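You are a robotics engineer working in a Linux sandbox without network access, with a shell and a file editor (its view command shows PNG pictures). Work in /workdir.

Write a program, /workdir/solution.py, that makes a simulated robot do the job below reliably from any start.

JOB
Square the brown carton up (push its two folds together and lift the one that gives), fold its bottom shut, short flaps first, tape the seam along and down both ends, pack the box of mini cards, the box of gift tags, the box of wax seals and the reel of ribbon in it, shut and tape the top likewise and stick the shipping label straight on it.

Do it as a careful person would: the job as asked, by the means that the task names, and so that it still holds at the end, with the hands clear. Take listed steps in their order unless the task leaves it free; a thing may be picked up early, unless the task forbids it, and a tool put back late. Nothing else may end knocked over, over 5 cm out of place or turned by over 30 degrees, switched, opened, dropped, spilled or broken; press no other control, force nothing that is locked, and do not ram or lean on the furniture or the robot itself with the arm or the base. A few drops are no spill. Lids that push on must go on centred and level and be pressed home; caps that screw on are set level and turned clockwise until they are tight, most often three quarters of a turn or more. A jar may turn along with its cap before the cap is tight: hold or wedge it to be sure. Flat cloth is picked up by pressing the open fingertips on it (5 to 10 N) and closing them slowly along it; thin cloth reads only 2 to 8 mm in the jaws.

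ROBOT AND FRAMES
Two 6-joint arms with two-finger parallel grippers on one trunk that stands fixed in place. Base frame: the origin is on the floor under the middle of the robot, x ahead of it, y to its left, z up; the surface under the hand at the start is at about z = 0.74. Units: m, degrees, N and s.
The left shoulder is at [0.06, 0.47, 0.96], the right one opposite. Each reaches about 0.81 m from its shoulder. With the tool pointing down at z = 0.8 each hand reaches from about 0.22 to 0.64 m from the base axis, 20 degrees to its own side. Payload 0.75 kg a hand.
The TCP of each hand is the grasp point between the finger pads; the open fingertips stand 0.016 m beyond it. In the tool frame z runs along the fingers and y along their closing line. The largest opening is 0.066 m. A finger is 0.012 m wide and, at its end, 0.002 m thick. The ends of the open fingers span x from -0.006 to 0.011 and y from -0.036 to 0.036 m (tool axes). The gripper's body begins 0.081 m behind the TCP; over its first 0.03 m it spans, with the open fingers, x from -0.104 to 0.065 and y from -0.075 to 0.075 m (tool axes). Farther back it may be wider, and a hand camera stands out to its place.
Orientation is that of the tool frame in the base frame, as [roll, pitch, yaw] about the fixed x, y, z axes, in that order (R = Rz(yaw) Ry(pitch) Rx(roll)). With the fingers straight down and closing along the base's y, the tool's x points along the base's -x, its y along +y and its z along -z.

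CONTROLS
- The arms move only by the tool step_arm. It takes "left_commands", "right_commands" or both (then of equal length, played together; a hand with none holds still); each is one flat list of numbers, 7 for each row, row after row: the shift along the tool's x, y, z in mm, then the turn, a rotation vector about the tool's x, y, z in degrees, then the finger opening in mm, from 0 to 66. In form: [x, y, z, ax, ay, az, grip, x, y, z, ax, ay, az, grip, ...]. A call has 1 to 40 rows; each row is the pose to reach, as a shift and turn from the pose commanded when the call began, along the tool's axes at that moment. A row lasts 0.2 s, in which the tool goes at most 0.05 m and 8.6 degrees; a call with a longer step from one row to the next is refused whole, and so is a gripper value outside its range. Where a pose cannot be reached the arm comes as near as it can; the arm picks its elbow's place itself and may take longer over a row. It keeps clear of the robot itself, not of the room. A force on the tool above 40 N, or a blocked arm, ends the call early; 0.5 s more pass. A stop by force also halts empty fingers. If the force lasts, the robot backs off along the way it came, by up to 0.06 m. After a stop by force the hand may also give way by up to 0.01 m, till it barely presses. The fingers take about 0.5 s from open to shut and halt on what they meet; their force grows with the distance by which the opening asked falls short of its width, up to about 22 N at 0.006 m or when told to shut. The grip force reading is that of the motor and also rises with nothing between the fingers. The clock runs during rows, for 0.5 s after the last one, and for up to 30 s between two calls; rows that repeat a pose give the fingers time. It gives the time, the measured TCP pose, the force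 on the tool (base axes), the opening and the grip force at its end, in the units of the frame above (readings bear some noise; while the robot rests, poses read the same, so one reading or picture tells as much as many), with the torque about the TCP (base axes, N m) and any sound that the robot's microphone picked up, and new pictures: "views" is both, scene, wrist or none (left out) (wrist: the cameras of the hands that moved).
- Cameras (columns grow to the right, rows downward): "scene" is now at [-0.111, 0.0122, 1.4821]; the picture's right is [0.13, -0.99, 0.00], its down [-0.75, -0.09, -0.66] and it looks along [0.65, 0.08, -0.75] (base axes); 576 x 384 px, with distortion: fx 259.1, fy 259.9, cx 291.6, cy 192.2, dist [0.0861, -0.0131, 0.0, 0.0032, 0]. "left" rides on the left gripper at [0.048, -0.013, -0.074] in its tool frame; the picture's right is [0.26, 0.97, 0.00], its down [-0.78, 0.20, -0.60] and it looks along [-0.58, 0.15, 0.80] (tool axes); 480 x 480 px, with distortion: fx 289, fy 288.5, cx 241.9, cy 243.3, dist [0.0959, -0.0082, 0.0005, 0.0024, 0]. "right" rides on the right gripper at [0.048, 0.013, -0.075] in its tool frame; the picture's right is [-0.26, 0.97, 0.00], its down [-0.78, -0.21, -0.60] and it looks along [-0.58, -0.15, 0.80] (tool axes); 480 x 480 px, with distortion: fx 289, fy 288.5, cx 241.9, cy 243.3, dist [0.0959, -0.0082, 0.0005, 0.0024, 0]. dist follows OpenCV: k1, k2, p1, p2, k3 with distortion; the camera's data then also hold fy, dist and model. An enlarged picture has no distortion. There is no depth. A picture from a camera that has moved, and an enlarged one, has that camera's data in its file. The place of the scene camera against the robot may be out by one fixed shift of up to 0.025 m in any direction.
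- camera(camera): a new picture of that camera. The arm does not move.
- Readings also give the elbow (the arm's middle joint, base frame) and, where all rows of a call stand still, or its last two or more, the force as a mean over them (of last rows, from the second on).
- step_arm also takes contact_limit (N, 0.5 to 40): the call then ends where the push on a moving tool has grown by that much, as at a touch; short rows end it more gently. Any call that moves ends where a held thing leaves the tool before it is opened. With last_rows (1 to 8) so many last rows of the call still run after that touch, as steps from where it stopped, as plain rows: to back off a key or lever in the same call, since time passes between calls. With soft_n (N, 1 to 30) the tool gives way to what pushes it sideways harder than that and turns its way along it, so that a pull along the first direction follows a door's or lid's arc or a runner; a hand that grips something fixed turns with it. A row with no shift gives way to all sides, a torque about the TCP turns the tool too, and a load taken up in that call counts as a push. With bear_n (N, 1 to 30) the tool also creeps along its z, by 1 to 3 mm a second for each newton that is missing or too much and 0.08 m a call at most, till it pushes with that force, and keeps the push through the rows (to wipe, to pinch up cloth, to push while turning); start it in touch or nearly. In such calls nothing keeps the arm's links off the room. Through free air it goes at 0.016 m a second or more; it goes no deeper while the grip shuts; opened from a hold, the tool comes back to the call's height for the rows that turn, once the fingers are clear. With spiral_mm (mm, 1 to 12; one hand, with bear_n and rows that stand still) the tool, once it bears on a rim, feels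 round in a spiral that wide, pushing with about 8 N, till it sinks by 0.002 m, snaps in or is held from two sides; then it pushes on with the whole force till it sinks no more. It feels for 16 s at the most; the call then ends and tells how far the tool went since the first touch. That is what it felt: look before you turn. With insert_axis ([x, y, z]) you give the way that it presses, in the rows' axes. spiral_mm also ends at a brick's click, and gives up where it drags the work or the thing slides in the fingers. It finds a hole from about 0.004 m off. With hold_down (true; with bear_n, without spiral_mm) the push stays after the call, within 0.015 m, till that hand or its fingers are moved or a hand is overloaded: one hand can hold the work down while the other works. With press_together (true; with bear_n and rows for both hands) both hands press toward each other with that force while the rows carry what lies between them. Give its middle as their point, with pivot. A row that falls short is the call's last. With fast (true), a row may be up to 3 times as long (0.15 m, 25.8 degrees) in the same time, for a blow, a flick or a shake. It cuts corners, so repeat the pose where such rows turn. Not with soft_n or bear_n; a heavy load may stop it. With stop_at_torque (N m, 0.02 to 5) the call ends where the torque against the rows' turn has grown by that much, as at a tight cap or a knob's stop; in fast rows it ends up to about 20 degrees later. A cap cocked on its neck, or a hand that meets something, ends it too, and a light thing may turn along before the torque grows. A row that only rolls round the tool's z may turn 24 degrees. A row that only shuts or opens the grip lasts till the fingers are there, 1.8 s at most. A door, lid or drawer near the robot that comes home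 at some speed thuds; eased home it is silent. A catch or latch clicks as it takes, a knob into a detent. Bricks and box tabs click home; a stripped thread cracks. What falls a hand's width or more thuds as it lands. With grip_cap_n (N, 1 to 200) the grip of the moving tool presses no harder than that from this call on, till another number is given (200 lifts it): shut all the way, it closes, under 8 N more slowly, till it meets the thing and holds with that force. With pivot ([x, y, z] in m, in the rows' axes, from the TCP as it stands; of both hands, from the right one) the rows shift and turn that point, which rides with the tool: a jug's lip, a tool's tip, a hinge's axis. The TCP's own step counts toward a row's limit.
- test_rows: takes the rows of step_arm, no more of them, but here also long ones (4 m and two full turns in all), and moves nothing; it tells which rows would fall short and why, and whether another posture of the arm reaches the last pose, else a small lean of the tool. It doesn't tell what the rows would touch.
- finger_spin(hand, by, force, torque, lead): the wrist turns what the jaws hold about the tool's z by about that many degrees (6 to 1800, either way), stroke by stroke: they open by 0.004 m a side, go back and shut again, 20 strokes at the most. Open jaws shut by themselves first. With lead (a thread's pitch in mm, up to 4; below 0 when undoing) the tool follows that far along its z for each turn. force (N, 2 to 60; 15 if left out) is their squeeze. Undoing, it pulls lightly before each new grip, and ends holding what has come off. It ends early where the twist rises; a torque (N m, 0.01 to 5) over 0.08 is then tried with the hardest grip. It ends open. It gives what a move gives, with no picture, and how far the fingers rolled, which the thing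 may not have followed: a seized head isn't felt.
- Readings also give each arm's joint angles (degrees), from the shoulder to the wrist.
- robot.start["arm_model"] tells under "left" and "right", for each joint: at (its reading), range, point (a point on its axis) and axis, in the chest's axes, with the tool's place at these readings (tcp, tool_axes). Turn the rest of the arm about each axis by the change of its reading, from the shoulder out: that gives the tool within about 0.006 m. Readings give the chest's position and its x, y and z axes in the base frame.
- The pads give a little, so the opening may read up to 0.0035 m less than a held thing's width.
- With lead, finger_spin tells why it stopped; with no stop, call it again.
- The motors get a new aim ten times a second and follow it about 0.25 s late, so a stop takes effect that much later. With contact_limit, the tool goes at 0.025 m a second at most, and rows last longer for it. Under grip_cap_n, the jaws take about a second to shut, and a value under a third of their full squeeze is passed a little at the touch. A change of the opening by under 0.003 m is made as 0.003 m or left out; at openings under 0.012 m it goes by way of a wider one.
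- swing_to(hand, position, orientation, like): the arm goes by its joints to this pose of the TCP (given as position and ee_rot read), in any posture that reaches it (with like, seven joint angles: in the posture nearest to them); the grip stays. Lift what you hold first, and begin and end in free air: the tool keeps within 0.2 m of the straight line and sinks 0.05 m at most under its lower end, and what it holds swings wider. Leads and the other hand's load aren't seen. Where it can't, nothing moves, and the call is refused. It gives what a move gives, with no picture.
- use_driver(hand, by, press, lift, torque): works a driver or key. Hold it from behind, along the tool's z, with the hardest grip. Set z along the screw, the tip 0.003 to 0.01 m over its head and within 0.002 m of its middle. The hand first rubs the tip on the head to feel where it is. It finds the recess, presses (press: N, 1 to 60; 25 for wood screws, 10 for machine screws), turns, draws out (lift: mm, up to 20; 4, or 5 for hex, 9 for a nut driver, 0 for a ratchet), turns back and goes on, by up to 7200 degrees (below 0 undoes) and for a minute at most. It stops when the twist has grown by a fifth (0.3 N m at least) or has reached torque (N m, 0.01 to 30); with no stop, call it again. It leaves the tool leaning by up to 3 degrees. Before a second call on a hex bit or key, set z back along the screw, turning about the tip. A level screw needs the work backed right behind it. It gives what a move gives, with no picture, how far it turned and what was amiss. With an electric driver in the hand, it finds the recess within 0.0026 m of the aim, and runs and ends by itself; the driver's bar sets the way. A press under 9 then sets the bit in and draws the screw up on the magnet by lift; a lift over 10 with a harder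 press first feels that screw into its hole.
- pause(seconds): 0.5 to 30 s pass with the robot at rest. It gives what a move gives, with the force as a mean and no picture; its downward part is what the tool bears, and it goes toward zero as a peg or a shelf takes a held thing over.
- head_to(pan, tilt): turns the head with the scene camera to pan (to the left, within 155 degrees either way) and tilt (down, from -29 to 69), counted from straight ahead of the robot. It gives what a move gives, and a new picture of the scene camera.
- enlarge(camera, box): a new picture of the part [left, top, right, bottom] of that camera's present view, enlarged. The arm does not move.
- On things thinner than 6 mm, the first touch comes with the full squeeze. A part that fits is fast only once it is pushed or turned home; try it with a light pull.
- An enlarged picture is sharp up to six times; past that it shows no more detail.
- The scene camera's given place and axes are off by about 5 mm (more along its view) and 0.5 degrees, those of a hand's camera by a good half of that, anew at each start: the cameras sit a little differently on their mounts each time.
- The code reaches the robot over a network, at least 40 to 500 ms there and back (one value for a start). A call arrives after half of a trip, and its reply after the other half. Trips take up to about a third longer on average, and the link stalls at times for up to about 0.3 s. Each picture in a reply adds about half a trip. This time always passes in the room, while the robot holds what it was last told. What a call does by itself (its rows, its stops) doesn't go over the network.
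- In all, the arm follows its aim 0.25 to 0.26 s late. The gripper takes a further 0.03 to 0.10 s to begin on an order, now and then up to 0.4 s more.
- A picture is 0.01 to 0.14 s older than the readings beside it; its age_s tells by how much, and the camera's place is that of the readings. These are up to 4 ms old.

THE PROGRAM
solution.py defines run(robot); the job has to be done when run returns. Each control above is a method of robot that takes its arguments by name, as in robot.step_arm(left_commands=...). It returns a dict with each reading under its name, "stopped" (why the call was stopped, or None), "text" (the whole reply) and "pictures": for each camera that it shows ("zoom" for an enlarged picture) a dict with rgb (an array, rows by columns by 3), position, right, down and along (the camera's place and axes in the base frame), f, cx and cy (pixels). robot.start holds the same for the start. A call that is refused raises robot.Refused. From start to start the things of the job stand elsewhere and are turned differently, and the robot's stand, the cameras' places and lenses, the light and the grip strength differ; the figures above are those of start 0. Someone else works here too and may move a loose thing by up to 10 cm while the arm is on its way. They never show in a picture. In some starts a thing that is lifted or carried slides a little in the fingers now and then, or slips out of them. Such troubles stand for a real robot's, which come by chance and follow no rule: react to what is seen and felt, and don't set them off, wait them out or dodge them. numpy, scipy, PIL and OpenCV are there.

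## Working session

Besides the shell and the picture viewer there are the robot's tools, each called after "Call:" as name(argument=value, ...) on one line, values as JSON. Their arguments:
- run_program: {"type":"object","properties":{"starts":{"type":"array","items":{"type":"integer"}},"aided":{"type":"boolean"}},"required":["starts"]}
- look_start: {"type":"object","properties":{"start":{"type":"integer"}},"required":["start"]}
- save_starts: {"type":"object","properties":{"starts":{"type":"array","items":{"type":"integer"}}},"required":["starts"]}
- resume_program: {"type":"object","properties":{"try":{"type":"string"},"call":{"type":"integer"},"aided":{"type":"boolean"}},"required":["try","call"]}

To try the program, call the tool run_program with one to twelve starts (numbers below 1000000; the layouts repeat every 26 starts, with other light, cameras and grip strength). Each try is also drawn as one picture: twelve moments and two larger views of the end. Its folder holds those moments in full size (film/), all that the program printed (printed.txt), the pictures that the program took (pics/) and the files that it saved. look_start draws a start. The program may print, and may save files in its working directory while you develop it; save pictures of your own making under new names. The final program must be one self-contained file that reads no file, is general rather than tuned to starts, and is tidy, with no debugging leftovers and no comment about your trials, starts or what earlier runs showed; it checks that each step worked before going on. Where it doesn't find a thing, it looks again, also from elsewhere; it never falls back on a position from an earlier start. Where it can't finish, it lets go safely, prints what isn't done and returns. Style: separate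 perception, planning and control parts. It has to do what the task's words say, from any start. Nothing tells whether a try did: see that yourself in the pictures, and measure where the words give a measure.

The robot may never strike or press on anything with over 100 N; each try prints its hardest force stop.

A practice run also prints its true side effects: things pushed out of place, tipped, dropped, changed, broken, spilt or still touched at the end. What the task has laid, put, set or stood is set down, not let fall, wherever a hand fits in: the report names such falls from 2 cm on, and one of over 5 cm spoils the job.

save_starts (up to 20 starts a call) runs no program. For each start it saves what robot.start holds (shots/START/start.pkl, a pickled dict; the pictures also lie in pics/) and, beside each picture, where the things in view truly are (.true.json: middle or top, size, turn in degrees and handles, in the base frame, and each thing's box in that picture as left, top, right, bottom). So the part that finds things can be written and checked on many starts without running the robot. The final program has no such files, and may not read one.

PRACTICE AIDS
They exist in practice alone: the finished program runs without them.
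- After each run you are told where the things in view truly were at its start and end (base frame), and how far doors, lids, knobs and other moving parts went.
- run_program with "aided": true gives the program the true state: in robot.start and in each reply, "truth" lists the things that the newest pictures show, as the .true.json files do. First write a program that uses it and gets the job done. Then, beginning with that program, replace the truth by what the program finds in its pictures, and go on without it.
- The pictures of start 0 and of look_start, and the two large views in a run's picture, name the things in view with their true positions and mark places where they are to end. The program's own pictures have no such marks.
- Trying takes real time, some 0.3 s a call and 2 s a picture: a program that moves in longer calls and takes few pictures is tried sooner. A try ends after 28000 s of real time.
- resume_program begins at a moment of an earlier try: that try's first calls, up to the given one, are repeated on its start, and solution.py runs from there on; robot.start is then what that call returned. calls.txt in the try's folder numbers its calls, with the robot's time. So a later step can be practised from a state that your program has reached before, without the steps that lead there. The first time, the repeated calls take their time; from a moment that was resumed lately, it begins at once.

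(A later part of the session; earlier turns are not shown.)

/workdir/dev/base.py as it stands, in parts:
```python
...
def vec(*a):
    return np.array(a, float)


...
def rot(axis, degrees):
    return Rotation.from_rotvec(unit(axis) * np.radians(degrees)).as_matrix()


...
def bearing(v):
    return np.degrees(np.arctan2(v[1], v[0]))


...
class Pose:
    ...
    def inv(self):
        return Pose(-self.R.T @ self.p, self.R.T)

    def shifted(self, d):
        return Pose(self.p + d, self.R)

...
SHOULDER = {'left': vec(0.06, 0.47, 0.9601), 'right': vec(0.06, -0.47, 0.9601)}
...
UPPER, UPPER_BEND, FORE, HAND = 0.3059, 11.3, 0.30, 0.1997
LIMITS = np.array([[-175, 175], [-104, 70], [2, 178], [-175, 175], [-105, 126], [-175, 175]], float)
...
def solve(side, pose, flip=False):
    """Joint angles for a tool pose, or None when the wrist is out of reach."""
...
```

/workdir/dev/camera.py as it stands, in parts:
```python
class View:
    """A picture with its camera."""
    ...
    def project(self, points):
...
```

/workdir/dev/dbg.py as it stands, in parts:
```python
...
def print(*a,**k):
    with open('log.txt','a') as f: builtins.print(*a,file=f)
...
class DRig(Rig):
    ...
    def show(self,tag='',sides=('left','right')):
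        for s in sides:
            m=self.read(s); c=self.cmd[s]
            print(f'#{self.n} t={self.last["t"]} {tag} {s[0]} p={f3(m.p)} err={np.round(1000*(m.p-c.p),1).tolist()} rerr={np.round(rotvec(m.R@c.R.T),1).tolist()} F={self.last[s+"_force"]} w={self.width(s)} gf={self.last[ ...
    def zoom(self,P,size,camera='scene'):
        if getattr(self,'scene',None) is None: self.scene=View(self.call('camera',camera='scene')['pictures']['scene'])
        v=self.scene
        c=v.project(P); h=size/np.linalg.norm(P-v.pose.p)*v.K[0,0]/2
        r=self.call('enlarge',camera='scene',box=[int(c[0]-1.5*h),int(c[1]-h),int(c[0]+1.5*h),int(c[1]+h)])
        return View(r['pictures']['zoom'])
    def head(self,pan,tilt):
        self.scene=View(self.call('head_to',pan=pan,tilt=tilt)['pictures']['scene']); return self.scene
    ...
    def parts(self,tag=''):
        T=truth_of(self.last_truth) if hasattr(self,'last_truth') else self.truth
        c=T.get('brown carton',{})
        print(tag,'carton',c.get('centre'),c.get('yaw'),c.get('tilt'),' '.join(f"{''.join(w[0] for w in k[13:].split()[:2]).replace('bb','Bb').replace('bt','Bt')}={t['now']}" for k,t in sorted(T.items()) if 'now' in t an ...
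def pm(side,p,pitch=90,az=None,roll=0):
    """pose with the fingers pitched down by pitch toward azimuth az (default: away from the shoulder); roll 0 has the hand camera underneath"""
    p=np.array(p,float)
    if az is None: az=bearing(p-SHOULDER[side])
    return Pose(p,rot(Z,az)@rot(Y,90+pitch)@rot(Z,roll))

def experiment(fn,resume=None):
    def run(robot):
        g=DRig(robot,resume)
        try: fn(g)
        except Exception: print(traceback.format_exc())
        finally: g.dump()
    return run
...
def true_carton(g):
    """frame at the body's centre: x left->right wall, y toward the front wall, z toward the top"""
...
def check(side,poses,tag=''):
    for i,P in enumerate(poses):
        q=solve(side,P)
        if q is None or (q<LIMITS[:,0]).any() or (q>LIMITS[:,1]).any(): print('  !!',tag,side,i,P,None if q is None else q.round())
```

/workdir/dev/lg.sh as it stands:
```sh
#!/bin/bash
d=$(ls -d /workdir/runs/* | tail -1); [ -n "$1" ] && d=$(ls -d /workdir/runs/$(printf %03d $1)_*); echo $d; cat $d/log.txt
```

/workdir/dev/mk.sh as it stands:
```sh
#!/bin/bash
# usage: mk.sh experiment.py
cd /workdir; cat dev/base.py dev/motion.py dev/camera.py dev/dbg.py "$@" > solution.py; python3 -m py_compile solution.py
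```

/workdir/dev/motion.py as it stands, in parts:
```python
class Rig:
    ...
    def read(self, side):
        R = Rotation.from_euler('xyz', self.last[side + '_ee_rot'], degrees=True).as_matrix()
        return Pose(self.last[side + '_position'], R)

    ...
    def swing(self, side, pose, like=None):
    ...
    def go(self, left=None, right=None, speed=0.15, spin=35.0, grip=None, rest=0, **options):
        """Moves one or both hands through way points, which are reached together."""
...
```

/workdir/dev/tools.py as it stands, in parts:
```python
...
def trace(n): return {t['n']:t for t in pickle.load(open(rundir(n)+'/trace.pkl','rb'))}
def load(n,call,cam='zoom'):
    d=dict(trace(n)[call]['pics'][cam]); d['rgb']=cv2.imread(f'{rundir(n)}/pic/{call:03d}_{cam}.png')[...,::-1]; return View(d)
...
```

```bash
cd /workdir; dev/lg.sh; dev/mm.py 4 0.6 - L8
```

```text
/workdir/runs/027_start16
P([ 0.4015 -0.0086  0.86  ] z[-0. -0. -1.] x[ 0.04  -0.999  0.   ]) 87.2
pre carton [0.342, 0.017, 0.86] -99.0 90 Bb=-14.3 Bt=-10.7 bw=92.8 lb=96.0 lw=87.2 rb=92.2 rw=87.2
#118 t=161.3 15 l p=[0.4798, 0.0139, 0.9924] err=[15.5, 7.7, 27.5] rerr=[-2.8, -1.4, 2.2] F=[15.0, -1.0, 22.2] w=0.0 gf=23.9 q=[34, 34, 73, 66, 52, -90]
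#118 t=161.3 15 r p=[0.3287, -0.0217, 0.96] err=[-5.6, -2.4, -7.4] rerr=[-0.7, 0.6, 0.2] F=[-11.5, -12.2, -1.0] w=0.0 gf=25.0 q=[59, 11, 106, 4, 18, -5]
15 carton [0.332, 0.018, 0.86] -99.0 91 Bb=3.0 bw=92.8 fb=8.0 lb=96.0 lw=87.2 rb=92.2 rw=87.2
#120 t=162.6 30 l p=[0.4652, 0.0115, 0.9901] err=[13.4, 5.8, 29.2] rerr=[-2.7, -1.1, 1.9] F=[10.6, 2.4, 23.1] w=0.0 gf=23.8 q=[35, 32, 77, 67, 50, -92]
#120 t=162.6 30 r p=[0.3394, -0.019, 0.9578] err=[-7.4, -0.2, -5.6] rerr=[-0.5, 0.5, 0.4] F=[-10.4, -10.5, 0.8] w=0.0 gf=25.7 q=[57, 13, 105, 7, 18, -9]
30 carton [0.355, 0.008, 0.86] -100.0 90 Bb=43.7 Bt=-3.1 bw=92.8 fb=2.8 lb=96.0 lw=87.2 rb=92.2 rw=87.2
#122 t=163.9 45 l p=[0.4499, 0.0089, 0.9545] err=[9.0, 3.7, 0.7] rerr=[-0.6, 1.4, 1.8] F=[18.6, -6.3, 11.2] w=0.0 gf=24.0 q=[36, 33, 80, 68, 48, -93]
#122 t=163.9 45 r p=[0.3466, -0.0175, 0.9519] err=[-11.2, 0.9, -4.4] rerr=[-0.7, 0.5, 1.0] F=[-13.6, -11.4, 5.5] w=0.0 gf=25.1 q=[56, 14, 104, 10, 18, -13]
45 carton [0.353, 0.009, 0.86] -99.0 90 Bb=63.7 Bt=-5.4 bw=92.8 fb=8.9 ft=2.5 lb=96.0 lw=87.2 rb=92.2 rw=87.2
#124 t=165.2 65 l p=[0.4464, 0.0119, 0.9534] err=[16.6, 7.1, 13.0] rerr=[-1.6, 2.3, 3.9] F=[21.3, -4.1, 16.8] w=0.0 gf=24.3 q=[37, 32, 84, 71, 47, -95]
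#124 t=165.2 65 r p=[0.3522, -0.0125, 0.9422] err=[-16.7, 5.4, -0.6] rerr=[-0.3, 0.3, 1.7] F=[-16.6, -10.2, 8.2] w=0.0 gf=25.1 q=[56, 16, 103, 14, 17, -18]
65 carton [0.356, 0.008, 0.86] -92.0 90 Bb=66.4 Bt=-7.7 bw=92.8 fb=9.9 ft=8.7 lb=96.0 lw=87.2 rb=92.2 rw=87.2
#126 t=166.7 90 l p=[0.4456, 0.0124, 0.9548] err=[22.2, 7.9, 35.2] rerr=[-3.5, 3.5, 5.6] F=[21.9, 0.9, 30.3] w=0.0 gf=24.2 q=[37, 31, 86, 76, 46, -97]
#126 t=166.7 90 r p=[0.3574, -0.0082, 0.9267] err=[-17.8, 9.5, 4.6] rerr=[0.0, -0.2, 2.4] F=[-15.3, -5.7, 13.2] w=0.0 gf=25.1 q=[56, 19, 103, 20, 14, -24]
90 carton [0.366, 0.006, 0.86] -86.0 90 Bb=64.1 Bt=-7.5 bw=92.8 fb=5.8 ft=8.4 lb=96.0 lw=87.2 rb=92.2 rw=87.2
  #128 step_arm stopped=stopped in row 1 (left hand): the force on the tool passed its limit at 40 N (the readings []
#128 t=168.1 press l p=[0.4482, 0.0128, 0.9572] err=[0.0, 0.0, 0.0] rerr=[0.0, 0.0, 0.0] F=[0.0, -0.7, 1.3] w=0.0 gf=24.2 q=[36, 31, 86, 77, 45, -98]
#128 t=168.1 press r p=[0.3595, -0.0084, 0.9261] err=[0.0, 0.0, 0.0] rerr=[0.0, 0.0, 0.0] F=[-3.5, -5.0, -1.0] w=0.0 gf=25.0 q=[55, 19, 103, 21, 14, -27]
press carton [0.369, 0.006, 0.86] -86.0 90 Bb=61.7 Bt=-5.3 bw=92.8 fb=5.0 ft=6.0 lb=96.0 lw=87.2 rb=92.2 rw=87.2
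free carton [0.372, 0.008, 0.86] -85.0 90 Bb=34.5 Bt=-5.3 bw=92.8 lb=95.9 lw=87.2 rb=92.1 rw=87.2
wall 42 s, sim 170.4
/workdir/runs/027_start16 8 (1380, 460)
```

View /workdir/out/m.png

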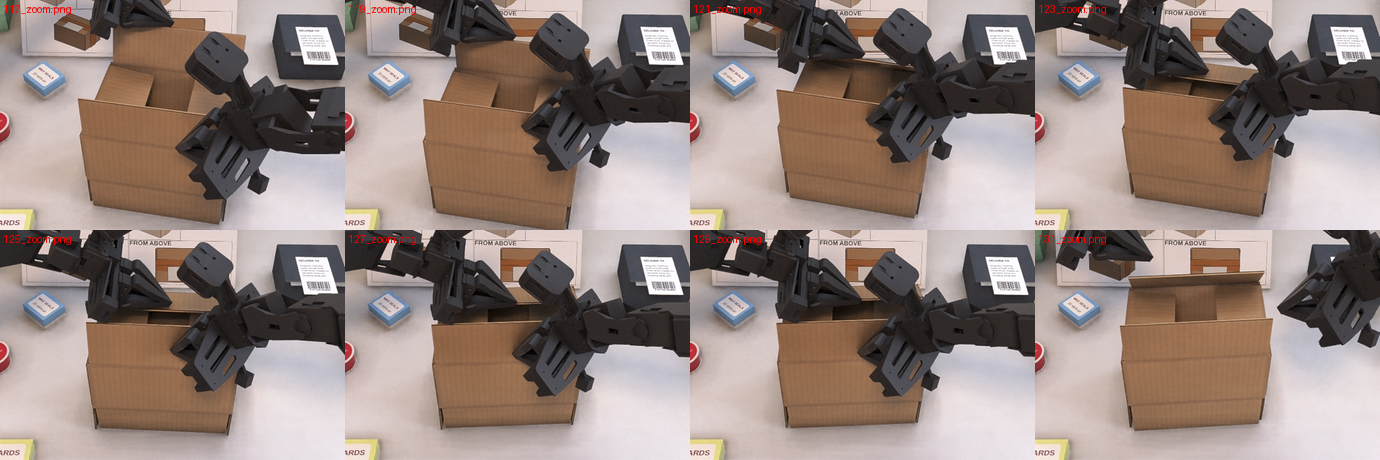

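```bash
cd /workdir; cat dev/tools.py; cat > dev/geo.py <<'E'
# offline geometry: gripper as boxes / points, carton as boxes
import itertools
def box_pts(P,half,step=0.006):
    ax=[np.linspace(-h,h,max(2,int(np.ceil(2*h/step))+1)) for h in half]
    G=np.stack(np.meshgrid(*ax,indexing='ij'),-1).reshape(-1,3)
    return P@G[(np.abs(np.abs(G)-half)<1e-9).any(1)]
def hand_boxes(side):
    sy=-0.013 if side=='left' else 0.013
    return dict(rail=(Pose(vec(-0.004,0,-0.088)),vec(0.018,0.075,0.008)),
      plate=(Pose(vec(-0.004,0,-0.095)),vec(0.033,0.045,0.012)),
      motor=(Pose(vec(-0.006,0,-0.15)),vec(0.03,0.028,0.05)),
      d405=(Pose(vec(-0.0874,0,-0.115),rot(Y,25)),vec(0.021,0.021,0.0115)),
      mount=(Pose(vec(-0.055,0,-0.13)),vec(0.025,0.012,0.008)),
      cube=(Pose(vec(0.052,sy,-0.08),rot(Y,-36)),vec(0.009,0.009,0.009)))
def finger_pts(op):
    out=[]
    for z in np.arange(0.016,-0.081,-0.005):
        t=(0.016-z)/0.097; x0,x1=-0.004-0.024*t,0.009+0.01*t; th=0.002+0.024*t
        for s in (1,-1):
            out+=[(x,s*(op/2+y),z) for x in np.linspace(x0,x1,4) for y in (0,th)]
    return np.array(out)
_H={}
def hand_pts(side,op):
    k=(side,round(op,3))
    if k not in _H:
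        d={n:box_pts(*b) for n,b in hand_boxes(side).items()}; f=finger_pts(op)
        d['tip']=f[f[:,2]>-0.012]; d['finger']=f[f[:,2]<=-0.012]; _H[k]=d
    return _H[k]
def box_dist(P,half,pts):
    q=np.abs(P.inv()@pts)-half
    return np.linalg.norm(np.maximum(q,0),axis=1)+np.minimum(q.max(1),0)
def carton_boxes(C,short=(0,0),long=(0,0)):
    """C: centre of the body, z up, x along the seam; flaps on the upper side"""
    B={'body':(C,vec(0.103,0.073,0.05))}
    for i,s in enumerate((-1,1)):
        B[f'short{s}']=(C@Pose(vec(s*0.1,0,0.047),rot(Y,-s*short[i]))@Pose(0.035*Z),vec(0.0015,0.067,0.035))
        B[f'long{s}']=(C@Pose(vec(0,s*0.0715,0.051),rot(X,s*long[i]))@Pose(0.035*Z),vec(0.1,0.0015,0.035))
    return B
def clearance(side,T,op,boxes,skip=('tip',)):
    return min((box_dist(*b,T@p).min(),n,m) for n,p in hand_pts(side,op).items() if n not in skip for m,b in boxes.items())
def hand_gap(TL,TR,opl=0,opr=0):
    from scipy.spatial import cKDTree
    a=TL@np.vstack(list(hand_pts('left',opl).values())); b=TR@np.vstack(list(hand_pts('right',opr).values()))
    return cKDTree(a).query(b)[0].min()
def margin(side,T):
    """(reach margin in m, joint margin in degrees) of the best posture"""
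    d=0.6059-np.linalg.norm(T.p-HAND*T.R[:,2]-SHOULDER[side]); best=-99
    for fl in (False,True):
        q=solve(side,T,fl)
        if q is not None: best=max(best,np.minimum(q-LIMITS[:,0],LIMITS[:,1]-q).min())
    return d,best
E
cat > /tmp/o.py <<'E'
exec(open('/workdir/dev/tools.py').read()); exec(open('/workdir/dev/geo.py').read())
import pickle
ims=[]
for run,n in (('026_start16',100),('026_start16',112),('027_start16',117),('027_start16',131)):
    tr={t['n']:t for t in pickle.load(open(f'/workdir/runs/{run}/trace.pkl','rb'))}
    p=dict(tr[n]['pics']['zoom']); p['rgb']=cv2.imread(f'/workdir/runs/{run}/pic/{n:03d}_zoom.png')[...,::-1]; v=View(p)
    r=[tr[k]['reply'] for k in sorted(tr) if k<=n and 'left_position' in tr[k]['reply']][-1]
    im=np.ascontiguousarray((255*(v.rgb/255.)**0.6).astype(np.uint8))
    for s in SHOULDER:
        T=Pose(r[s+'_position'],Rotation.from_euler('xyz',r[s+'_ee_rot'],degrees=True).as_matrix())
        for i,(k,pts) in enumerate(hand_pts(s,r[s+'_grip_width']).items()):
            uv=v.project(T@pts)
            if k in('tip','finger'):
                for u in uv: cv2.circle(im,tuple(map(int,u)),1,(255,255,0),-1)
            else: cv2.polylines(im,[cv2.convexHull(uv.astype(np.int32))],True,(0,255,0),1)
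    ims.append(cv2.resize(im,(768,512)))
cv2.imwrite('/workdir/out/m.png',np.vstack([np.hstack(ims[:2]),np.hstack(ims[2:])])[...,::-1])
E
python3 /tmp/o.py
```

```text
import sys,json,pickle,glob
src=''.join(open('/workdir/dev/'+f).read() for f in ('base.py','motion.py','camera.py'))
exec(src)
np.set_printoptions(precision=4,suppress=True,linewidth=200)
def load_png(path):
    d=json.load(open(path[:-4]+'.json')); d['rgb']=cv2.imread(path)[...,::-1]; return View(d)
def rundir(n): return glob.glob(f'/workdir/runs/{n:03d}_*')[0]
def trace(n): return {t['n']:t for t in pickle.load(open(rundir(n)+'/trace.pkl','rb'))}
def load(n,call,cam='zoom'):
    d=dict(trace(n)[call]['pics'][cam]); d['rgb']=cv2.imread(f'{rundir(n)}/pic/{call:03d}_{cam}.png')[...,::-1]; return View(d)
def rectify(v,O,ex,ey,xr,yr,res=0.0004,grid=0.01):
    xs=np.arange(xr[0],xr[1],res); ys=np.arange(yr[1],yr[0],-res)
    P=O+xs[None,:,None]*ex+ys[:,None,None]*ey
    uv=v.project(P).astype(np.float32)
    im=cv2.remap(np.ascontiguousarray(v.rgb),uv[...,0],uv[...,1],cv2.INTER_CUBIC)
    if grid:
        for gx in np.arange(np.ceil(xr[0]/grid),xr[1]/grid):
            for gy in np.arange(np.ceil(yr[0]/grid),yr[1]/grid):
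                u,w=int(round((gx*grid-xr[0])/res)),int(round((yr[1]-gy*grid)/res))
                big=gx%5==0 and gy%5==0
                cv2.circle(im,(u,w),2 if big else 0,(255,0,0) if big else (0,255,0),-1)
                if big: cv2.putText(im,f'{int(gx)},{int(gy)}',(u+2,w-2),0,0.35,(255,0,0))
    return im
def out(im,name='m'): cv2.imwrite(f'/workdir/out/{name}.png',np.ascontiguousarray(im[...,::-1]))
```

View /workdir/out/m.png

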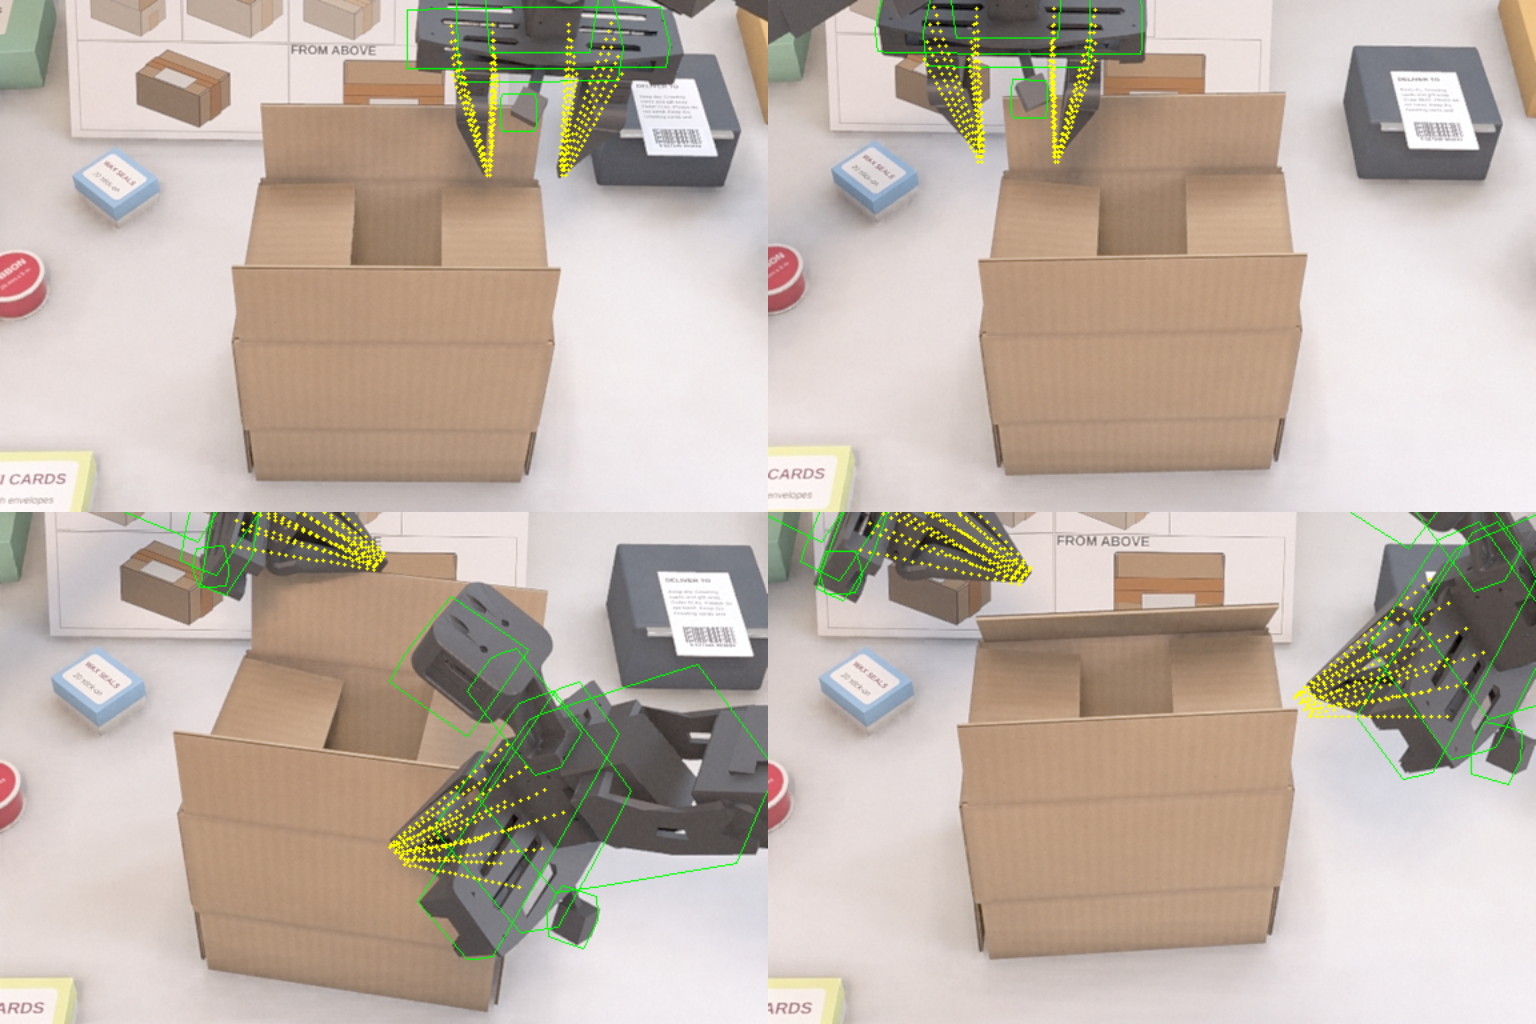

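```bash
cd /workdir; sed -i 's/rail=(Pose(vec(-0.004,0,-0.088)),vec(0.018,0.075,0.008))/rail=(Pose(vec(0.004,0,-0.092)),vec(0.026,0.075,0.011))/' dev/geo.py
cat >> dev/geo.py <<'E'
TIP=vec(0.0025,0,0.016)
def tipat(side,p,pitch,az,roll=0):
    R=rot(Z,az)@rot(Y,90+pitch)@rot(Z,roll); return Pose(p-R@TIP,R)
E
cat > /tmp/o.py <<'E'
exec(open('/workdir/dev/tools.py').read()); exec(open('/workdir/dev/geo.py').read())
from scipy.optimize import differential_evolution, minimize
SG=dict(left=1,right=-1)
def score(v,yaw,pos,verbose=False):
    C=Pose(vec(*pos,0.86),rot(Z,yaw)); ey=C.R[:,1]; sc=[]
    for a in (0,45,90):
        T={}; B=carton_boxes(C,(90,90),(a,a))
        for s,w in zip(SG,(v[:3],v[3:6])):
            i=-SG[s]*ey; c,n=np.cos(np.radians(a)),np.sin(np.radians(a)); H=C@vec(0,SG[s]*0.0715,0.051); r=np.interp(a,[0,90],[0.048,0.04])
            T[s]=tipat(s,H+r*(Z*c+i*n)+0.006*(Z*n-i*c),w[0],w[1],w[2])
            cl=clearance(s,T[s],0,B,('tip','finger')); cf=clearance(s,T[s],0,B,('tip','rail','plate','motor','d405','mount','cube')); m=margin(s,T[s])
            sc+=[cl[0],cf[0]+0.02,m[0],m[1]/500]
            if verbose: print(a,s,np.round(cl[0],3),cl[1:],np.round(cf[0],3),np.round(m,3),solve(s,T[s]))
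        sc.append(hand_gap(T['left'],T['right'])-0.005)
        if verbose: print('gap',sc[-1]+0.005)
    sc=np.array(sc); return np.log(np.exp(-sc*300).sum())/300
for yaw,pos in ((-90,(0.40,-0.01)),(-70,(0.39,-0.08))):
    for r0 in ((0,0),(180,180)):
        res=minimize(score,[55,-110,r0[0],55,70,r0[1]],args=(yaw,pos),method='Nelder-Mead',options=dict(maxfev=150,initial_simplex=np.array([55,-110,r0[0],55,70,r0[1]])+np.vstack([np.zeros(6),np.diag([12,20,40,12,20,40])])))
        print(yaw,res.x.round(),-res.fun); 
        if r0[0]==0: score(res.x,yaw,pos,True)
E
time python3 /tmp/o.py
```

```text
-90 [ 62. -70.  38.  28.  29. -20.] 0.021081878963999694
0 left 0.028 ('cube', 'long1') 0.003 [ 0.029 28.166] [ 45.4963  41.8341  46.7524  11.9197  66.334  -64.0621]
0 right 0.048 ('rail', 'long-1') 0.02 [ 0.212 55.171] [ 75.1817  14.8291 110.1938 -87.1082  39.2555  92.0264]
gap 0.09674940274312101
45 left 0.034 ('cube', 'long1') 0.011 [ 0.054 34.314] [ 48.0697  35.6864  60.1291  11.4697  58.7343 -62.8742]
45 right 0.058 ('cube', 'long-1') 0.025 [ 0.206 52.284] [ 70.5092  17.7157 108.6031 -91.4698  35.4437  94.0829]
gap 0.06609833061618112
90 left 0.053 ('cube', 'long1') 0.025 [ 0.071 35.253] [ 49.1598  34.7471  67.4517  11.8004  52.265  -63.1559]
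90 right 0.036 ('cube', 'body') 0.008 [ 0.207 48.154] [ 68.7121  21.8455 108.8617 -99.0345  34.4426 101.9407]
gap 0.04143177676158705
-90 [ 57. -82. 192.  49.  60. 158.] 0.020965594698598985
-70 [ 49. -92.  41.  42.  59.   3.] 0.018232471204335576
0 left 0.021 ('rail', 'long1') 0.002 [ 0.024 23.662] [ 43.3179  46.3381  43.875   33.3399  64.1266 -98.0067]
0 right 0.039 ('rail', 'long-1') 0.012 [ 0.283 51.094] [ 52.2189  -5.0619 126.9063  26.2223  11.8167 -27.6582]
gap 0.11397330331985822
45 left 0.03 ('rail', 'long1') 0.016 [ 0.041 27.737] [ 46.4104  42.2631  53.8041  33.8822  57.5423 -98.7702]
45 right 0.054 ('rail', 'long-1') 0.025 [ 0.263 55.709] [ 49.0435   1.1906 122.291   39.4822  11.8927 -42.9549]
gap 0.06065524702830207
90 left 0.034 ('cube', 'long1') 0.018 [ 0.053 27.865] [  47.6889   42.1354   59.716    35.6781   52.0698 -101.5367]
90 right 0.045 ('cube', 'long-1') 0.017 [ 0.262 55.869] [ 47.9297   6.5285 122.1307  63.69     9.3197 -68.2313]
gap 0.04009730715548897
-70 [ 49. -90. 173.  59.  70. 187.] 0.021501695773487817
real	0m24.780s
user	0m24.818s
sys	0m0.104s
```

```bash
cd /workdir; cat > exp/e20.py <<'E'
def main(g):
    g.head(0,42)
    C,w=true_carton(g); print(C,w)
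    def look(tag): g.zoom(C.p+0.04*Z,0.33); g.parts(tag)
    SG=dict(left=-1,right=1); ex,ey,_=C.R.T
    def at(s,a,r=None,gap=0.006):
        i=-SG[s]*ey; c,n=np.cos(np.radians(a)),np.sin(np.radians(a))
        H=C@vec(0,SG[s]*0.0715,-0.051); r=r or np.interp(a,[0,90],[0.048,0.04])
        return tipat(s,H+r*(Z*c+i*n)+gap*(Z*n-i*c)-0.004*Z,*dict(left=(58,-76,38),right=(35,40,-15))[s])
    L=g.cmd['left']
    P=at('left',0,0.1,0.03).shifted(-0.06*ex); g.swing('left',P,like=solve('left',P))
    P=at('right',0,0.1,0.04).shifted(0.05*ex); g.swing('right',P,like=solve('right',P))
    W={s:[at(s,0,0.09,0.03),at(s,0,gap=0.025)] for s in SG}
    for s in W: check(s,W[s])
    g.go(**W,grip=0); look('pre')
    for a in (15,40,65,90):
        r=g.go(**{s:at(s,a) for s in SG},speed=0.05); g.show(f'{a}'); look(f'{a}')
        if r['stopped']: return
    g.go(**{s:at(s,90).shifted(-0.008*Z) for s in SG},speed=0.05); g.show('press'); look('press')
    g.go(**{s:[at(s,70),at(s,50),at(s,30,0.06),at(s,20,0.1,0.02).shifted(SG[s]*0.08*ex)] for s in SG}); look('free')
run=experiment(main,('026_start16',112))
E
dev/mk.sh exp/e20.py
```

```text
(no output)
```

Call:
resume_program(try="026_start16", call=112, aided=true)

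```text
start 16: the program ran to its end; ended at 169 s after 17 calls; force stops 0; side effects: none; picture: runs/028_start16/film.png
truly, at the start (base frame, m): brown carton middle [0.44, 0.0, 0.741], turned -90.0 degrees; box of mini cards middle [0.299, 0.243, 0.757], turned -88.0 degrees; brown carton inside top [0.395, 0.0, 0.813], turned -90.0 degrees; box of gift tags middle [0.345, 0.384, 0.754], turned -103.0 degrees; box of wax seals middle [0.606, 0.231, 0.755], turned -131.0 degrees; reel of ribbon middle [0.492, 0.278, 0.754], turned -41.0 degrees; shipping label middle [0.648, -0.27, 0.815], turned -90.0 degrees; brown carton back bottom flap middle [0.355, -0.14, 0.75], turned to 0.0 degrees (shut 90.0, open 0.0); brown carton front bottom flap middle [0.355, 0.0, 0.741], turned to 0.0 degrees (shut 90.0, open 0.0); brown carton back wall middle [0.44, -0.14, 0.75], turned to 178.0 degrees (shut 90.0, open 0.0); brown carton left bottom flap middle [0.358, 0.03, 0.747], turned to 0.0 degrees (shut 90.0, open 0.0); brown carton left wall middle [0.44, 0.03, 0.747], turned to 2.0 degrees (shut 90.0, open 0.0); brown carton back top flap middle [0.525, -0.14, 0.75], turned to 0.0 degrees (shut 90.0, open 0.0); brown carton front top flap middle [0.525, 0.0, 0.741], turned to 0.0 degrees (shut 90.0, open 0.0); brown carton left top flap middle [0.522, 0.03, 0.747], turned to 0.0 degrees (shut 90.0, open 0.0); blue tape gun middle [0.474, -0.416, 0.769], turned 10.0 degrees
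truly, at the end (base frame, m): brown carton middle [0.356, 0.007, 0.86], turned -77.0 degrees; box of mini cards middle [0.299, 0.243, 0.757], turned -88.0 degrees; brown carton inside top [0.425, 0.024, 0.905], turned -77.0 degrees; box of gift tags middle [0.345, 0.384, 0.754], turned -103.0 degrees; box of wax seals middle [0.606, 0.231, 0.755], turned -131.0 degrees; reel of ribbon middle [0.493, 0.297, 0.754], turned -41.0 degrees; shipping label middle [0.648, -0.27, 0.815], turned -90.0 degrees; brown carton back bottom flap middle [0.497, 0.034, 0.946], turned to -1.2 degrees (shut 90.0, open 0.0); brown carton left bottom flap middle [0.409, 0.085, 0.903], turned to 95.8 degrees (shut 90.0, open 0.0); brown carton front bottom flap middle [0.355, 0.007, 0.946], turned to -1.5 degrees (shut 90.0, open 0.0); brown carton right bottom flap middle [0.443, -0.043, 0.909], turned to 86.4 degrees (shut 90.0, open 0.0); brown carton back wall middle [0.497, 0.034, 0.86], turned to 92.8 degrees (shut 90.0, open 0.0); brown carton left wall middle [0.403, 0.119, 0.86], turned to 87.2 degrees (shut 90.0, open 0.0); brown carton right wall middle [0.45, -0.078, 0.86], turned to 87.2 degrees (shut 90.0, open 0.0); brown carton left top flap middle [0.403, 0.119, 0.778], turned to -0.0 degrees (shut 90.0, open 0.0); brown carton back top flap middle [0.496, 0.034, 0.775], turned to 0.4 degrees (shut 90.0, open 0.0)
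truly, parts that move: brown carton back bottom flap turns from 90 (shut) to 0 (open) degrees: 0 at the start, -1.5 to 0 on the way, -1.2 at the end; brown carton front bottom flap turns from 90 (shut) to 0 (open) degrees: 0 at the start, -6 to 1.2 on the way, -1.5 at the end; brown carton back wall turns from 90 (shut) to 0 (open) degrees: 178 at the start, 92.8 to 178 on the way, 92.8 at the end; brown carton left bottom flap turns from 90 (shut) to 0 (open) degrees: 0 at the start, 0 to 96.3 on the way, 95.8 at the end; brown carton left wall turns from 90 (shut) to 0 (open) degrees: 2 at the start, 2 to 87.2 on the way, 87.2 at the end; brown carton back top flap turns from 90 (shut) to 0 (open) degrees: 0 at the start, 0 to 0.4 on the way, 0.4 at the end; brown carton front top flap turns from 90 (shut) to 0 (open) degrees: 0 at the start, -0.2 to 0 on the way, -0.2 at the end; brown carton left top flap turns from 90 (shut) to 0 (open) degrees: 0 at the start, 0 to 0 on the way, -0 at the end
```

```bash
cd /workdir; dev/lg.sh; dev/mm.py 4 0.6 - L7
```

```text
/workdir/runs/028_start16
P([ 0.4015 -0.0086  0.86  ] z[-0. -0. -1.] x[ 0.04  -0.999  0.   ]) 87.2
pre carton [0.367, 0.012, 0.86] -104.0 90 bw=92.8 lb=96.0 lw=87.2 rb=92.2 rw=87.2
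#118 t=161.1 15 l p=[0.4636, 0.0028, 0.9343] err=[0.1, 2.5, -33.9] rerr=[2.4, 2.0, -0.0] F=[18.5, -17.6, 0.1] w=0.0 gf=24.0 q=[44, 40, 58, 19, 58, -76]
#118 t=161.1 15 r p=[0.3244, -0.0226, 0.9574] err=[-2.5, -4.4, -7.4] rerr=[-0.7, 0.4, -0.2] F=[-6.9, -11.0, 1.3] w=0.0 gf=25.1 q=[68, 12, 112, -77, 23, 78]
15 carton [0.367, 0.012, 0.86] -104.0 90 bw=92.8 lb=96.0 lw=87.2 rb=92.2 rw=87.2
#120 t=162.4 40 l p=[0.4461, 0.0023, 0.9283] err=[0.3, 2.7, -31.2] rerr=[2.4, 1.9, 0.0] F=[16.7, -15.8, -0.4] w=0.0 gf=23.8 q=[46, 37, 65, 19, 55, -76]
#120 t=162.4 40 r p=[0.3421, -0.0215, 0.9486] err=[-2.5, -4.0, -7.5] rerr=[-0.8, 0.3, -0.0] F=[-6.5, -10.6, 2.4] w=0.0 gf=25.8 q=[66, 14, 110, -79, 21, 78]
40 carton [0.36, 0.014, 0.86] -104.0 86 bw=92.8 lb=96.0 lw=87.2 rb=92.2 rw=87.2
#122 t=163.7 65 l p=[0.4342, 0.0025, 0.9153] err=[0.1, 3.4, -29.6] rerr=[2.3, 1.9, 0.3] F=[16.9, -14.9, -0.1] w=0.0 gf=24.1 q=[46, 36, 69, 19, 51, -76]
#122 t=163.7 65 r p=[0.3527, -0.0206, 0.9343] err=[-3.7, -3.6, -7.1] rerr=[-0.8, 0.4, 0.1] F=[-6.7, -9.9, 3.9] w=0.0 gf=25.2 q=[64, 17, 110, -85, 19, 84]
65 carton [0.354, 0.016, 0.86] -83.0 90 bw=92.8 fb=-2.2 lb=95.9 lw=87.2 rb=92.2 rw=87.2
#124 t=165.0 90 l p=[0.4319, 0.0041, 0.9028] err=[2.1, 5.2, -24.8] rerr=[1.9, 1.6, 0.7] F=[16.4, -12.9, 0.4] w=0.0 gf=24.4 q=[47, 36, 72, 20, 48, -77]
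#124 t=165.0 90 r p=[0.356, -0.0171, 0.9195] err=[-4.6, -0.2, -4.7] rerr=[-0.4, 0.3, 0.2] F=[-5.4, -4.8, 4.6] w=0.0 gf=25.1 q=[64, 19, 110, -93, 19, 92]
90 carton [0.355, 0.015, 0.86] -80.0 90 bw=92.8 fb=-4.8 lb=95.8 lw=87.2 rb=93.7 rw=87.2
#126 t=166.1 press l p=[0.433, 0.0038, 0.9014] err=[3.2, 4.9, -18.2] rerr=[1.6, 1.1, 0.7] F=[11.3, -9.0, 1.9] w=0.0 gf=24.3 q=[46, 36, 73, 20, 46, -77]
#126 t=166.1 press r p=[0.3573, -0.0152, 0.9139] err=[-3.3, 1.7, -2.3] rerr=[-0.0, 0.2, 0.5] F=[-1.1, -0.2, 4.6] w=0.0 gf=25.2 q=[64, 20, 110, -97, 19, 96]
press carton [0.356, 0.015, 0.86] -80.0 90 bw=92.8 fb=-6.0 lb=95.8 lw=87.2 rb=94.2 rw=87.2
free carton [0.356, 0.007, 0.86] -77.0 90 bw=92.8 lb=95.8 lw=87.2 rb=86.4 rw=87.2
wall 33 s, sim 168.2
/workdir/runs/028_start16 7 (1380, 460)
```

View /workdir/out/m.png

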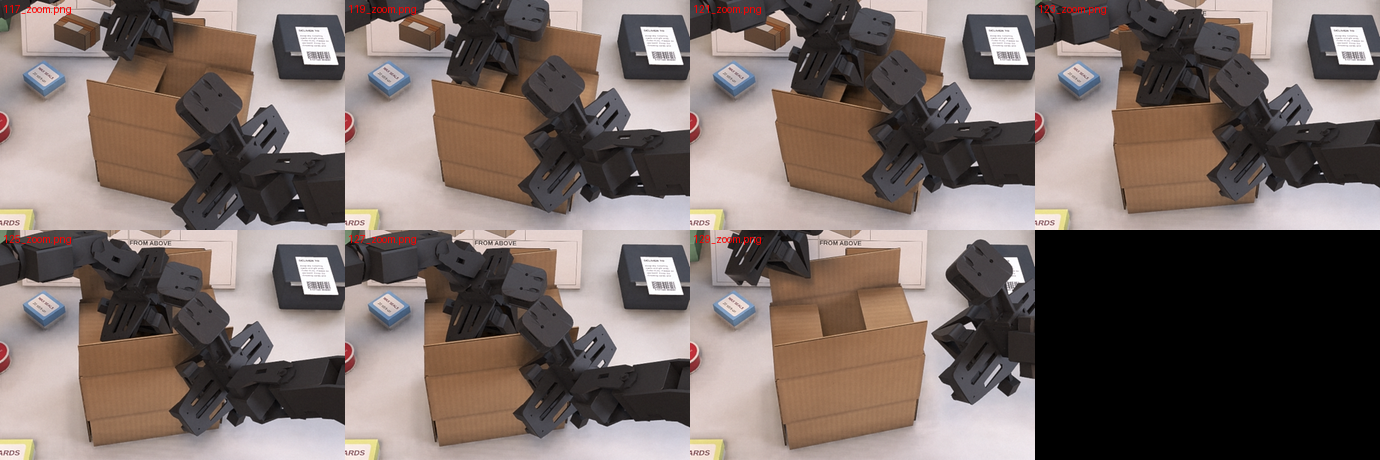

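```bash
cd /workdir
ls shots/3/pics; python3 -c "
import json
for c in ('right','scene'):
  d=json.load(open('/workdir/shots/3/pics/000_%s.true.json'%c))
  for t in d if isinstance(d,list) else d['things']: print(c,t)
" | cut -c1-330; python3 - <<'E'
import pickle
s=pickle.load(open('/workdir/shots/3/start.pkl','rb')); print(s.keys()); print(s['arm_model']['left'])
E
```

```text
000_left.json
000_left.png
000_left.true.json
000_right.json
000_right.png
000_right.true.json
000_scene.json
000_scene.png
000_scene.true.json
right {'name': 'brown carton', 'centre': [0.387, -0.062, 0.741], 'size': [0.2, 0.1, 0.003], 'yaw': -58.0, 'tilt': 0, 'foot_top_z': [0.74, 0.743]}
right {'name': 'box of mini cards', 'centre': [0.629, -0.114, 0.757], 'size': [0.095, 0.056, 0.034], 'yaw': -97.0, 'tilt': 0, 'foot_top_z': [0.74, 0.774], 'box': [318, 239, 384, 287]}
right {'name': 'brown carton inside', 'top': [0.349, -0.086, 0.813], 'size': [0.188, 0.128], 'yaw': -58.0}
right {'name': 'box of gift tags', 'centre': [0.316, 0.132, 0.754], 'size': [0.085, 0.046, 0.028], 'yaw': -93.0, 'tilt': 0, 'foot_top_z': [0.74, 0.768]}
right {'name': 'box of wax seals', 'centre': [0.459, 0.201, 0.755], 'size': [0.06, 0.05, 0.03], 'yaw': -14.0, 'tilt': 0, 'foot_top_z': [0.74, 0.77]}
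right {'name': 'reel of ribbon', 'centre': [0.507, 0.106, 0.754], 'size': [0.054, 0.054, 0.028], 'yaw': 3.0, 'tilt': 0, 'foot_top_z': [0.74, 0.768]}
right {'name': 'shipping label', 'centre': [0.685, -0.349, 0.815], 'size': [0.06, 0.1, 0.0], 'yaw': -103.0, 'tilt': 0, 'foot_top_z': [0.814, 0.816], 'box': [195, 323, 240, 367]}
right {'name': 'brown carton back bottom flap', 'centre': [0.389, -0.226, 0.75], 'handles': [[0.384, -0.268, 0.75]], 'moves': 'turns', 'axis': [0.53, -0.85, 0.0], 'pivot': [0.419, -0.207, 0.75], 'now': 0.0, 'shut_open': [90.0, 0.0], 'box': [162, 18, 320, 202]}
right {'name': 'brown carton back wall', 'centre': [0.462, -0.18, 0.75], 'moves': 'turns', 'axis': [-0.85, -0.53, 0.0], 'pivot': [0.515, -0.265, 0.748], 'now': 178.0, 'shut_open': [90.0, 0.0], 'box': [206, 70, 379, 243]}
right {'name': 'brown carton front bottom flap', 'centre': [0.315, -0.108, 0.741], 'handles': [[0.275, -0.095, 0.741]], 'moves': 'turns', 'axis': [-0.53, 0.85, 0.0], 'pivot': [0.345, -0.089, 0.741], 'now': 0.0, 'shut_open': [90.0, 0.0], 'box': [235, -2, 324, 75]}
right {'name': 'brown carton left top flap', 'centre': [0.44, 0.007, 0.747], 'handles': [[0.463, 0.022, 0.747]], 'moves': 'turns', 'axis': [-0.53, 0.85, -0.03], 'pivot': [0.41, -0.012, 0.747], 'now': 0.0, 'shut_open': [90.0, 0.0], 'box': [376, 16, 497, 153]}
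right {'name': 'brown carton left wall', 'centre': [0.371, -0.037, 0.747], 'moves': 'turns', 'axis': [-0.85, -0.53, 0.0], 'pivot': [0.408, -0.096, 0.748], 'now': 2.0, 'shut_open': [90.0, 0.0], 'box': [321, -13, 500, 135]}
right {'name': 'brown carton left bottom flap', 'centre': [0.302, -0.08, 0.747], 'handles': [[0.29, -0.114, 0.748]], 'moves': 'turns', 'axis': [0.53, -0.85, 0.03], 'pivot': [0.332, -0.061, 0.747], 'now': 0.0, 'shut_open': [90.0, 0.0], 'box': [277, -5, 389, 73]}
right {'name': 'brown carton front top flap', 'centre': [0.459, -0.016, 0.741], 'handles': [[0.482, -0.002, 0.741]], 'moves': 'turns', 'axis': [0.53, -0.85, 0.0], 'pivot': [0.429, -0.035, 0.741], 'now': 0.0, 'shut_open': [90.0, 0.0], 'box': [374, 132, 393, 152]}
right {'name': 'brown carton back top flap', 'centre': [0.534, -0.135, 0.75], 'handles': [[0.557, -0.12, 0.75]], 'moves': 'turns', 'axis': [-0.53, 0.85, 0.0], 'pivot': [0.504, -0.154, 0.75], 'now': 0.0, 'shut_open': [90.0, 0.0], 'box': [263, 138, 385, 266]}
right {'name': 'pack of tissue paper', 'centre': [0.535, 0.35, 0.748], 'size': [0.26, 0.13, 0.016], 'yaw': 2.0, 'tilt': 0, 'foot_top_z': [0.74, 0.756]}
scene {'name': 'brown carton', 'centre': [0.387, -0.062, 0.741], 'size': [0.2, 0.1, 0.003], 'yaw': -58.0, 'tilt': 0, 'foot_top_z': [0.74, 0.743]}
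scene {'name': 'box of mini cards', 'centre': [0.629, -0.114, 0.757], 'size': [0.095, 0.056, 0.034], 'yaw': -97.0, 'tilt': 0, 'foot_top_z': [0.74, 0.774], 'box': [305, 108, 328, 125]}
scene {'name': 'brown carton inside', 'top': [0.349, -0.086, 0.813], 'size': [0.188, 0.128], 'yaw': -58.0}
scene {'name': 'box of gift tags', 'centre': [0.316, 0.132, 0.754], 'size': [0.085, 0.046, 0.028], 'yaw': -93.0, 'tilt': 0, 'foot_top_z': [0.74, 0.768], 'box': [244, 171, 269, 185]}
scene {'name': 'box of wax seals', 'centre': [0.459, 0.201, 0.755], 'size': [0.06, 0.05, 0.03], 'yaw': -14.0, 'tilt': 0, 'foot_top_z': [0.74, 0.77], 'box': [232, 140, 250, 158]}
scene {'name': 'reel of ribbon', 'centre': [0.507, 0.106, 0.754], 'size': [0.054, 0.054, 0.028], 'yaw': 3.0, 'tilt': 0, 'foot_top_z': [0.74, 0.768], 'box': [259, 132, 273, 147]}
scene {'name': 'shipping label', 'centre': [0.685, -0.349, 0.815], 'size': [0.06, 0.1, 0.0], 'yaw': -103.0, 'tilt': 0, 'foot_top_z': [0.814, 0.816], 'box': [364, 85, 380, 104]}
scene {'name': 'brown carton back bottom flap', 'centre': [0.389, -0.226, 0.75], 'handles': [[0.384, -0.268, 0.75]], 'moves': 'turns', 'axis': [0.53, -0.85, 0.0], 'pivot': [0.419, -0.207, 0.75], 'now': 0.0, 'shut_open': [90.0, 0.0], 'box': [324, 145, 374, 180]}
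scene {'name': 'brown carton back wall', 'centre': [0.462, -0.18, 0.75], 'moves': 'turns', 'axis': [-0.85, -0.53, 0.0], 'pivot': [0.515, -0.265, 0.748], 'now': 178.0, 'shut_open': [90.0, 0.0], 'box': [308, 129, 362, 167]}
scene {'name': 'brown carton front bottom flap', 'centre': [0.315, -0.108, 0.741], 'handles': [[0.275, -0.095, 0.741]], 'moves': 'turns', 'axis': [-0.53, 0.85, 0.0], 'pivot': [0.345, -0.089, 0.741], 'now': 0.0, 'shut_open': [90.0, 0.0], 'box': [294, 168, 345, 199]}
scene {'name': 'brown carton left top flap', 'centre': [0.44, 0.007, 0.747], 'handles': [[0.463, 0.022, 0.747]], 'moves': 'turns', 'axis': [-0.53, 0.85, -0.03], 'pivot': [0.41, -0.012, 0.747], 'now': 0.0, 'shut_open': [90.0, 0.0], 'box': [271, 140, 308, 166]}
scene {'name': 'brown carton left wall', 'centre': [0.371, -0.037, 0.747], 'moves': 'turns', 'axis': [-0.85, -0.53, 0.0], 'pivot': [0.408, -0.096, 0.748], 'now': 2.0, 'shut_open': [90.0, 0.0], 'box': [279, 151, 322, 184]}
scene {'name': 'brown carton left bottom flap', 'centre': [0.302, -0.08, 0.747], 'handles': [[0.29, -0.114, 0.748]], 'moves': 'turns', 'axis': [0.53, -0.85, 0.03], 'pivot': [0.332, -0.061, 0.747], 'now': 0.0, 'shut_open': [90.0, 0.0], 'box': [293, 167, 333, 198]}
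scene {'name': 'brown carton front top flap', 'centre': [0.459, -0.016, 0.741], 'handles': [[0.482, -0.002, 0.741]], 'moves': 'turns', 'axis': [0.53, -0.85, 0.0], 'pivot': [0.429, -0.035, 0.741], 'now': 0.0, 'shut_open': [90.0, 0.0], 'box': [271, 140, 309, 166]}
scene {'name': 'brown carton back top flap', 'centre': [0.534, -0.135, 0.75], 'handles': [[0.557, -0.12, 0.75]], 'moves': 'turns', 'axis': [-0.53, 0.85, 0.0], 'pivot': [0.504, -0.154, 0.75], 'now': 0.0, 'shut_open': [90.0, 0.0], 'box': [299, 119, 345, 149]}
scene {'name': 'pack of tissue paper', 'centre': [0.535, 0.35, 0.748], 'size': [0.26, 0.13, 0.016], 'yaw': 2.0, 'tilt': 0, 'foot_top_z': [0.74, 0.756], 'box': [185, 111, 227, 163]}
dict_keys(['stopped', 'text', 't', 'left_position', 'left_ee_rot', 'left_force', 'left_ft_torque', 'left_grip_width', 'left_gripper_force', 'left_joint angles', 'left_elbow', 'right_position', 'right_ee_rot', 'right_force', 'right_ft_torque', 'right_grip_width', 'right_gripper_force', 'right_joint angles', 'right_elbow', 'chest position', 'chest axes', 'head pan, tilt', 'pictures', 'arm_model'])
{'at': [52.94, 22.3, 0.0, 62.96, 0.08, 95.47, 52.89], 'range': [[-175.0, 175.0], [-104.0, 70.0], [0.0, 0.0], [2.0, 178.0], [-175.0, 175.0], [-105.0, 126.0], [-175.0, 175.0]], 'point': [[0.06, 0.47, -0.0481], [0.06, 0.47, 0.0], [0.06, 0.47, 0.0], [0.1618, 0.3352, 0.255], [0.2819, 0.1761, 0.2715], [0.342, 0.0966, 0.2797], [0.3411, 0.0976, 0.175]], 'axis': [[0.0, 0.0, -1.0], [0.798, 0.6027, 0.0], [0.0, 0.0, 0.0], [0.798, 0.6027, 0.0], [-0.6006, 0.7953, -0.0825], [0.798, 0.6026, -0.0014], [0.0088, -0.0094, 0.9999]], 'slides': [False, False, False, False, False, False, False], 'tcp': [0.3403, 0.0985, 0.08], 'tool_axes': [[-1.0, 0.0001, 0.008], [0.0002, 1.0, 0.0094], [-0.008, 0.0094, -0.9999]]}
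```

```bash
cd /workdir; cat > exp/e21.py <<'E'
def main(g):
    rng=np.random.default_rng(int(abs(g.read('left').p[0])*1e4)); rec=[]
    def sample(s,inner):
        k=1 if s=='left' else -1
        while True:
            p=vec(rng.uniform(0.28,0.52),k*(rng.uniform(-0.15,0.08) if inner else rng.uniform(0.25,0.4)),rng.uniform(0.85,1.0))
            P=pm(s,p,rng.uniform(40,90),bearing(p-SHOULDER[s])+rng.uniform(-40,40),rng.uniform(-40,40)); q=solve(s,P)
            if q is not None and q[2]>35 and q[4]>20 and abs(q[3])<80 and (q<LIMITS[:,1]-10).all(): return P
    for i in range(16):
        inner='left' if i<8 else 'right'
        if i in (0,8):
            o='left' if inner=='right' else 'right'; g.go(**{o:sample(o,False)},speed=0.2)
        try: r=g.go(**{s:sample(s,s==inner) for s in SHOULDER},speed=0.2,rest=1,views='wrist' if i%2==0 else 'none')
        except RuntimeError: break
        rec.append((g.n,{s:(g.cmd[s].p,g.cmd[s].R) for s in SHOULDER}))
        if i%4==1:
            for d in (0.02*Z,-0.01*Z,0.01*X):
                g.go(**{s:g.cmd[s].shifted(d) for s in SHOULDER},speed=0.05)
run=experiment(main)
E
dev/mk.sh exp/e21.py
```

```text
(no output)
```

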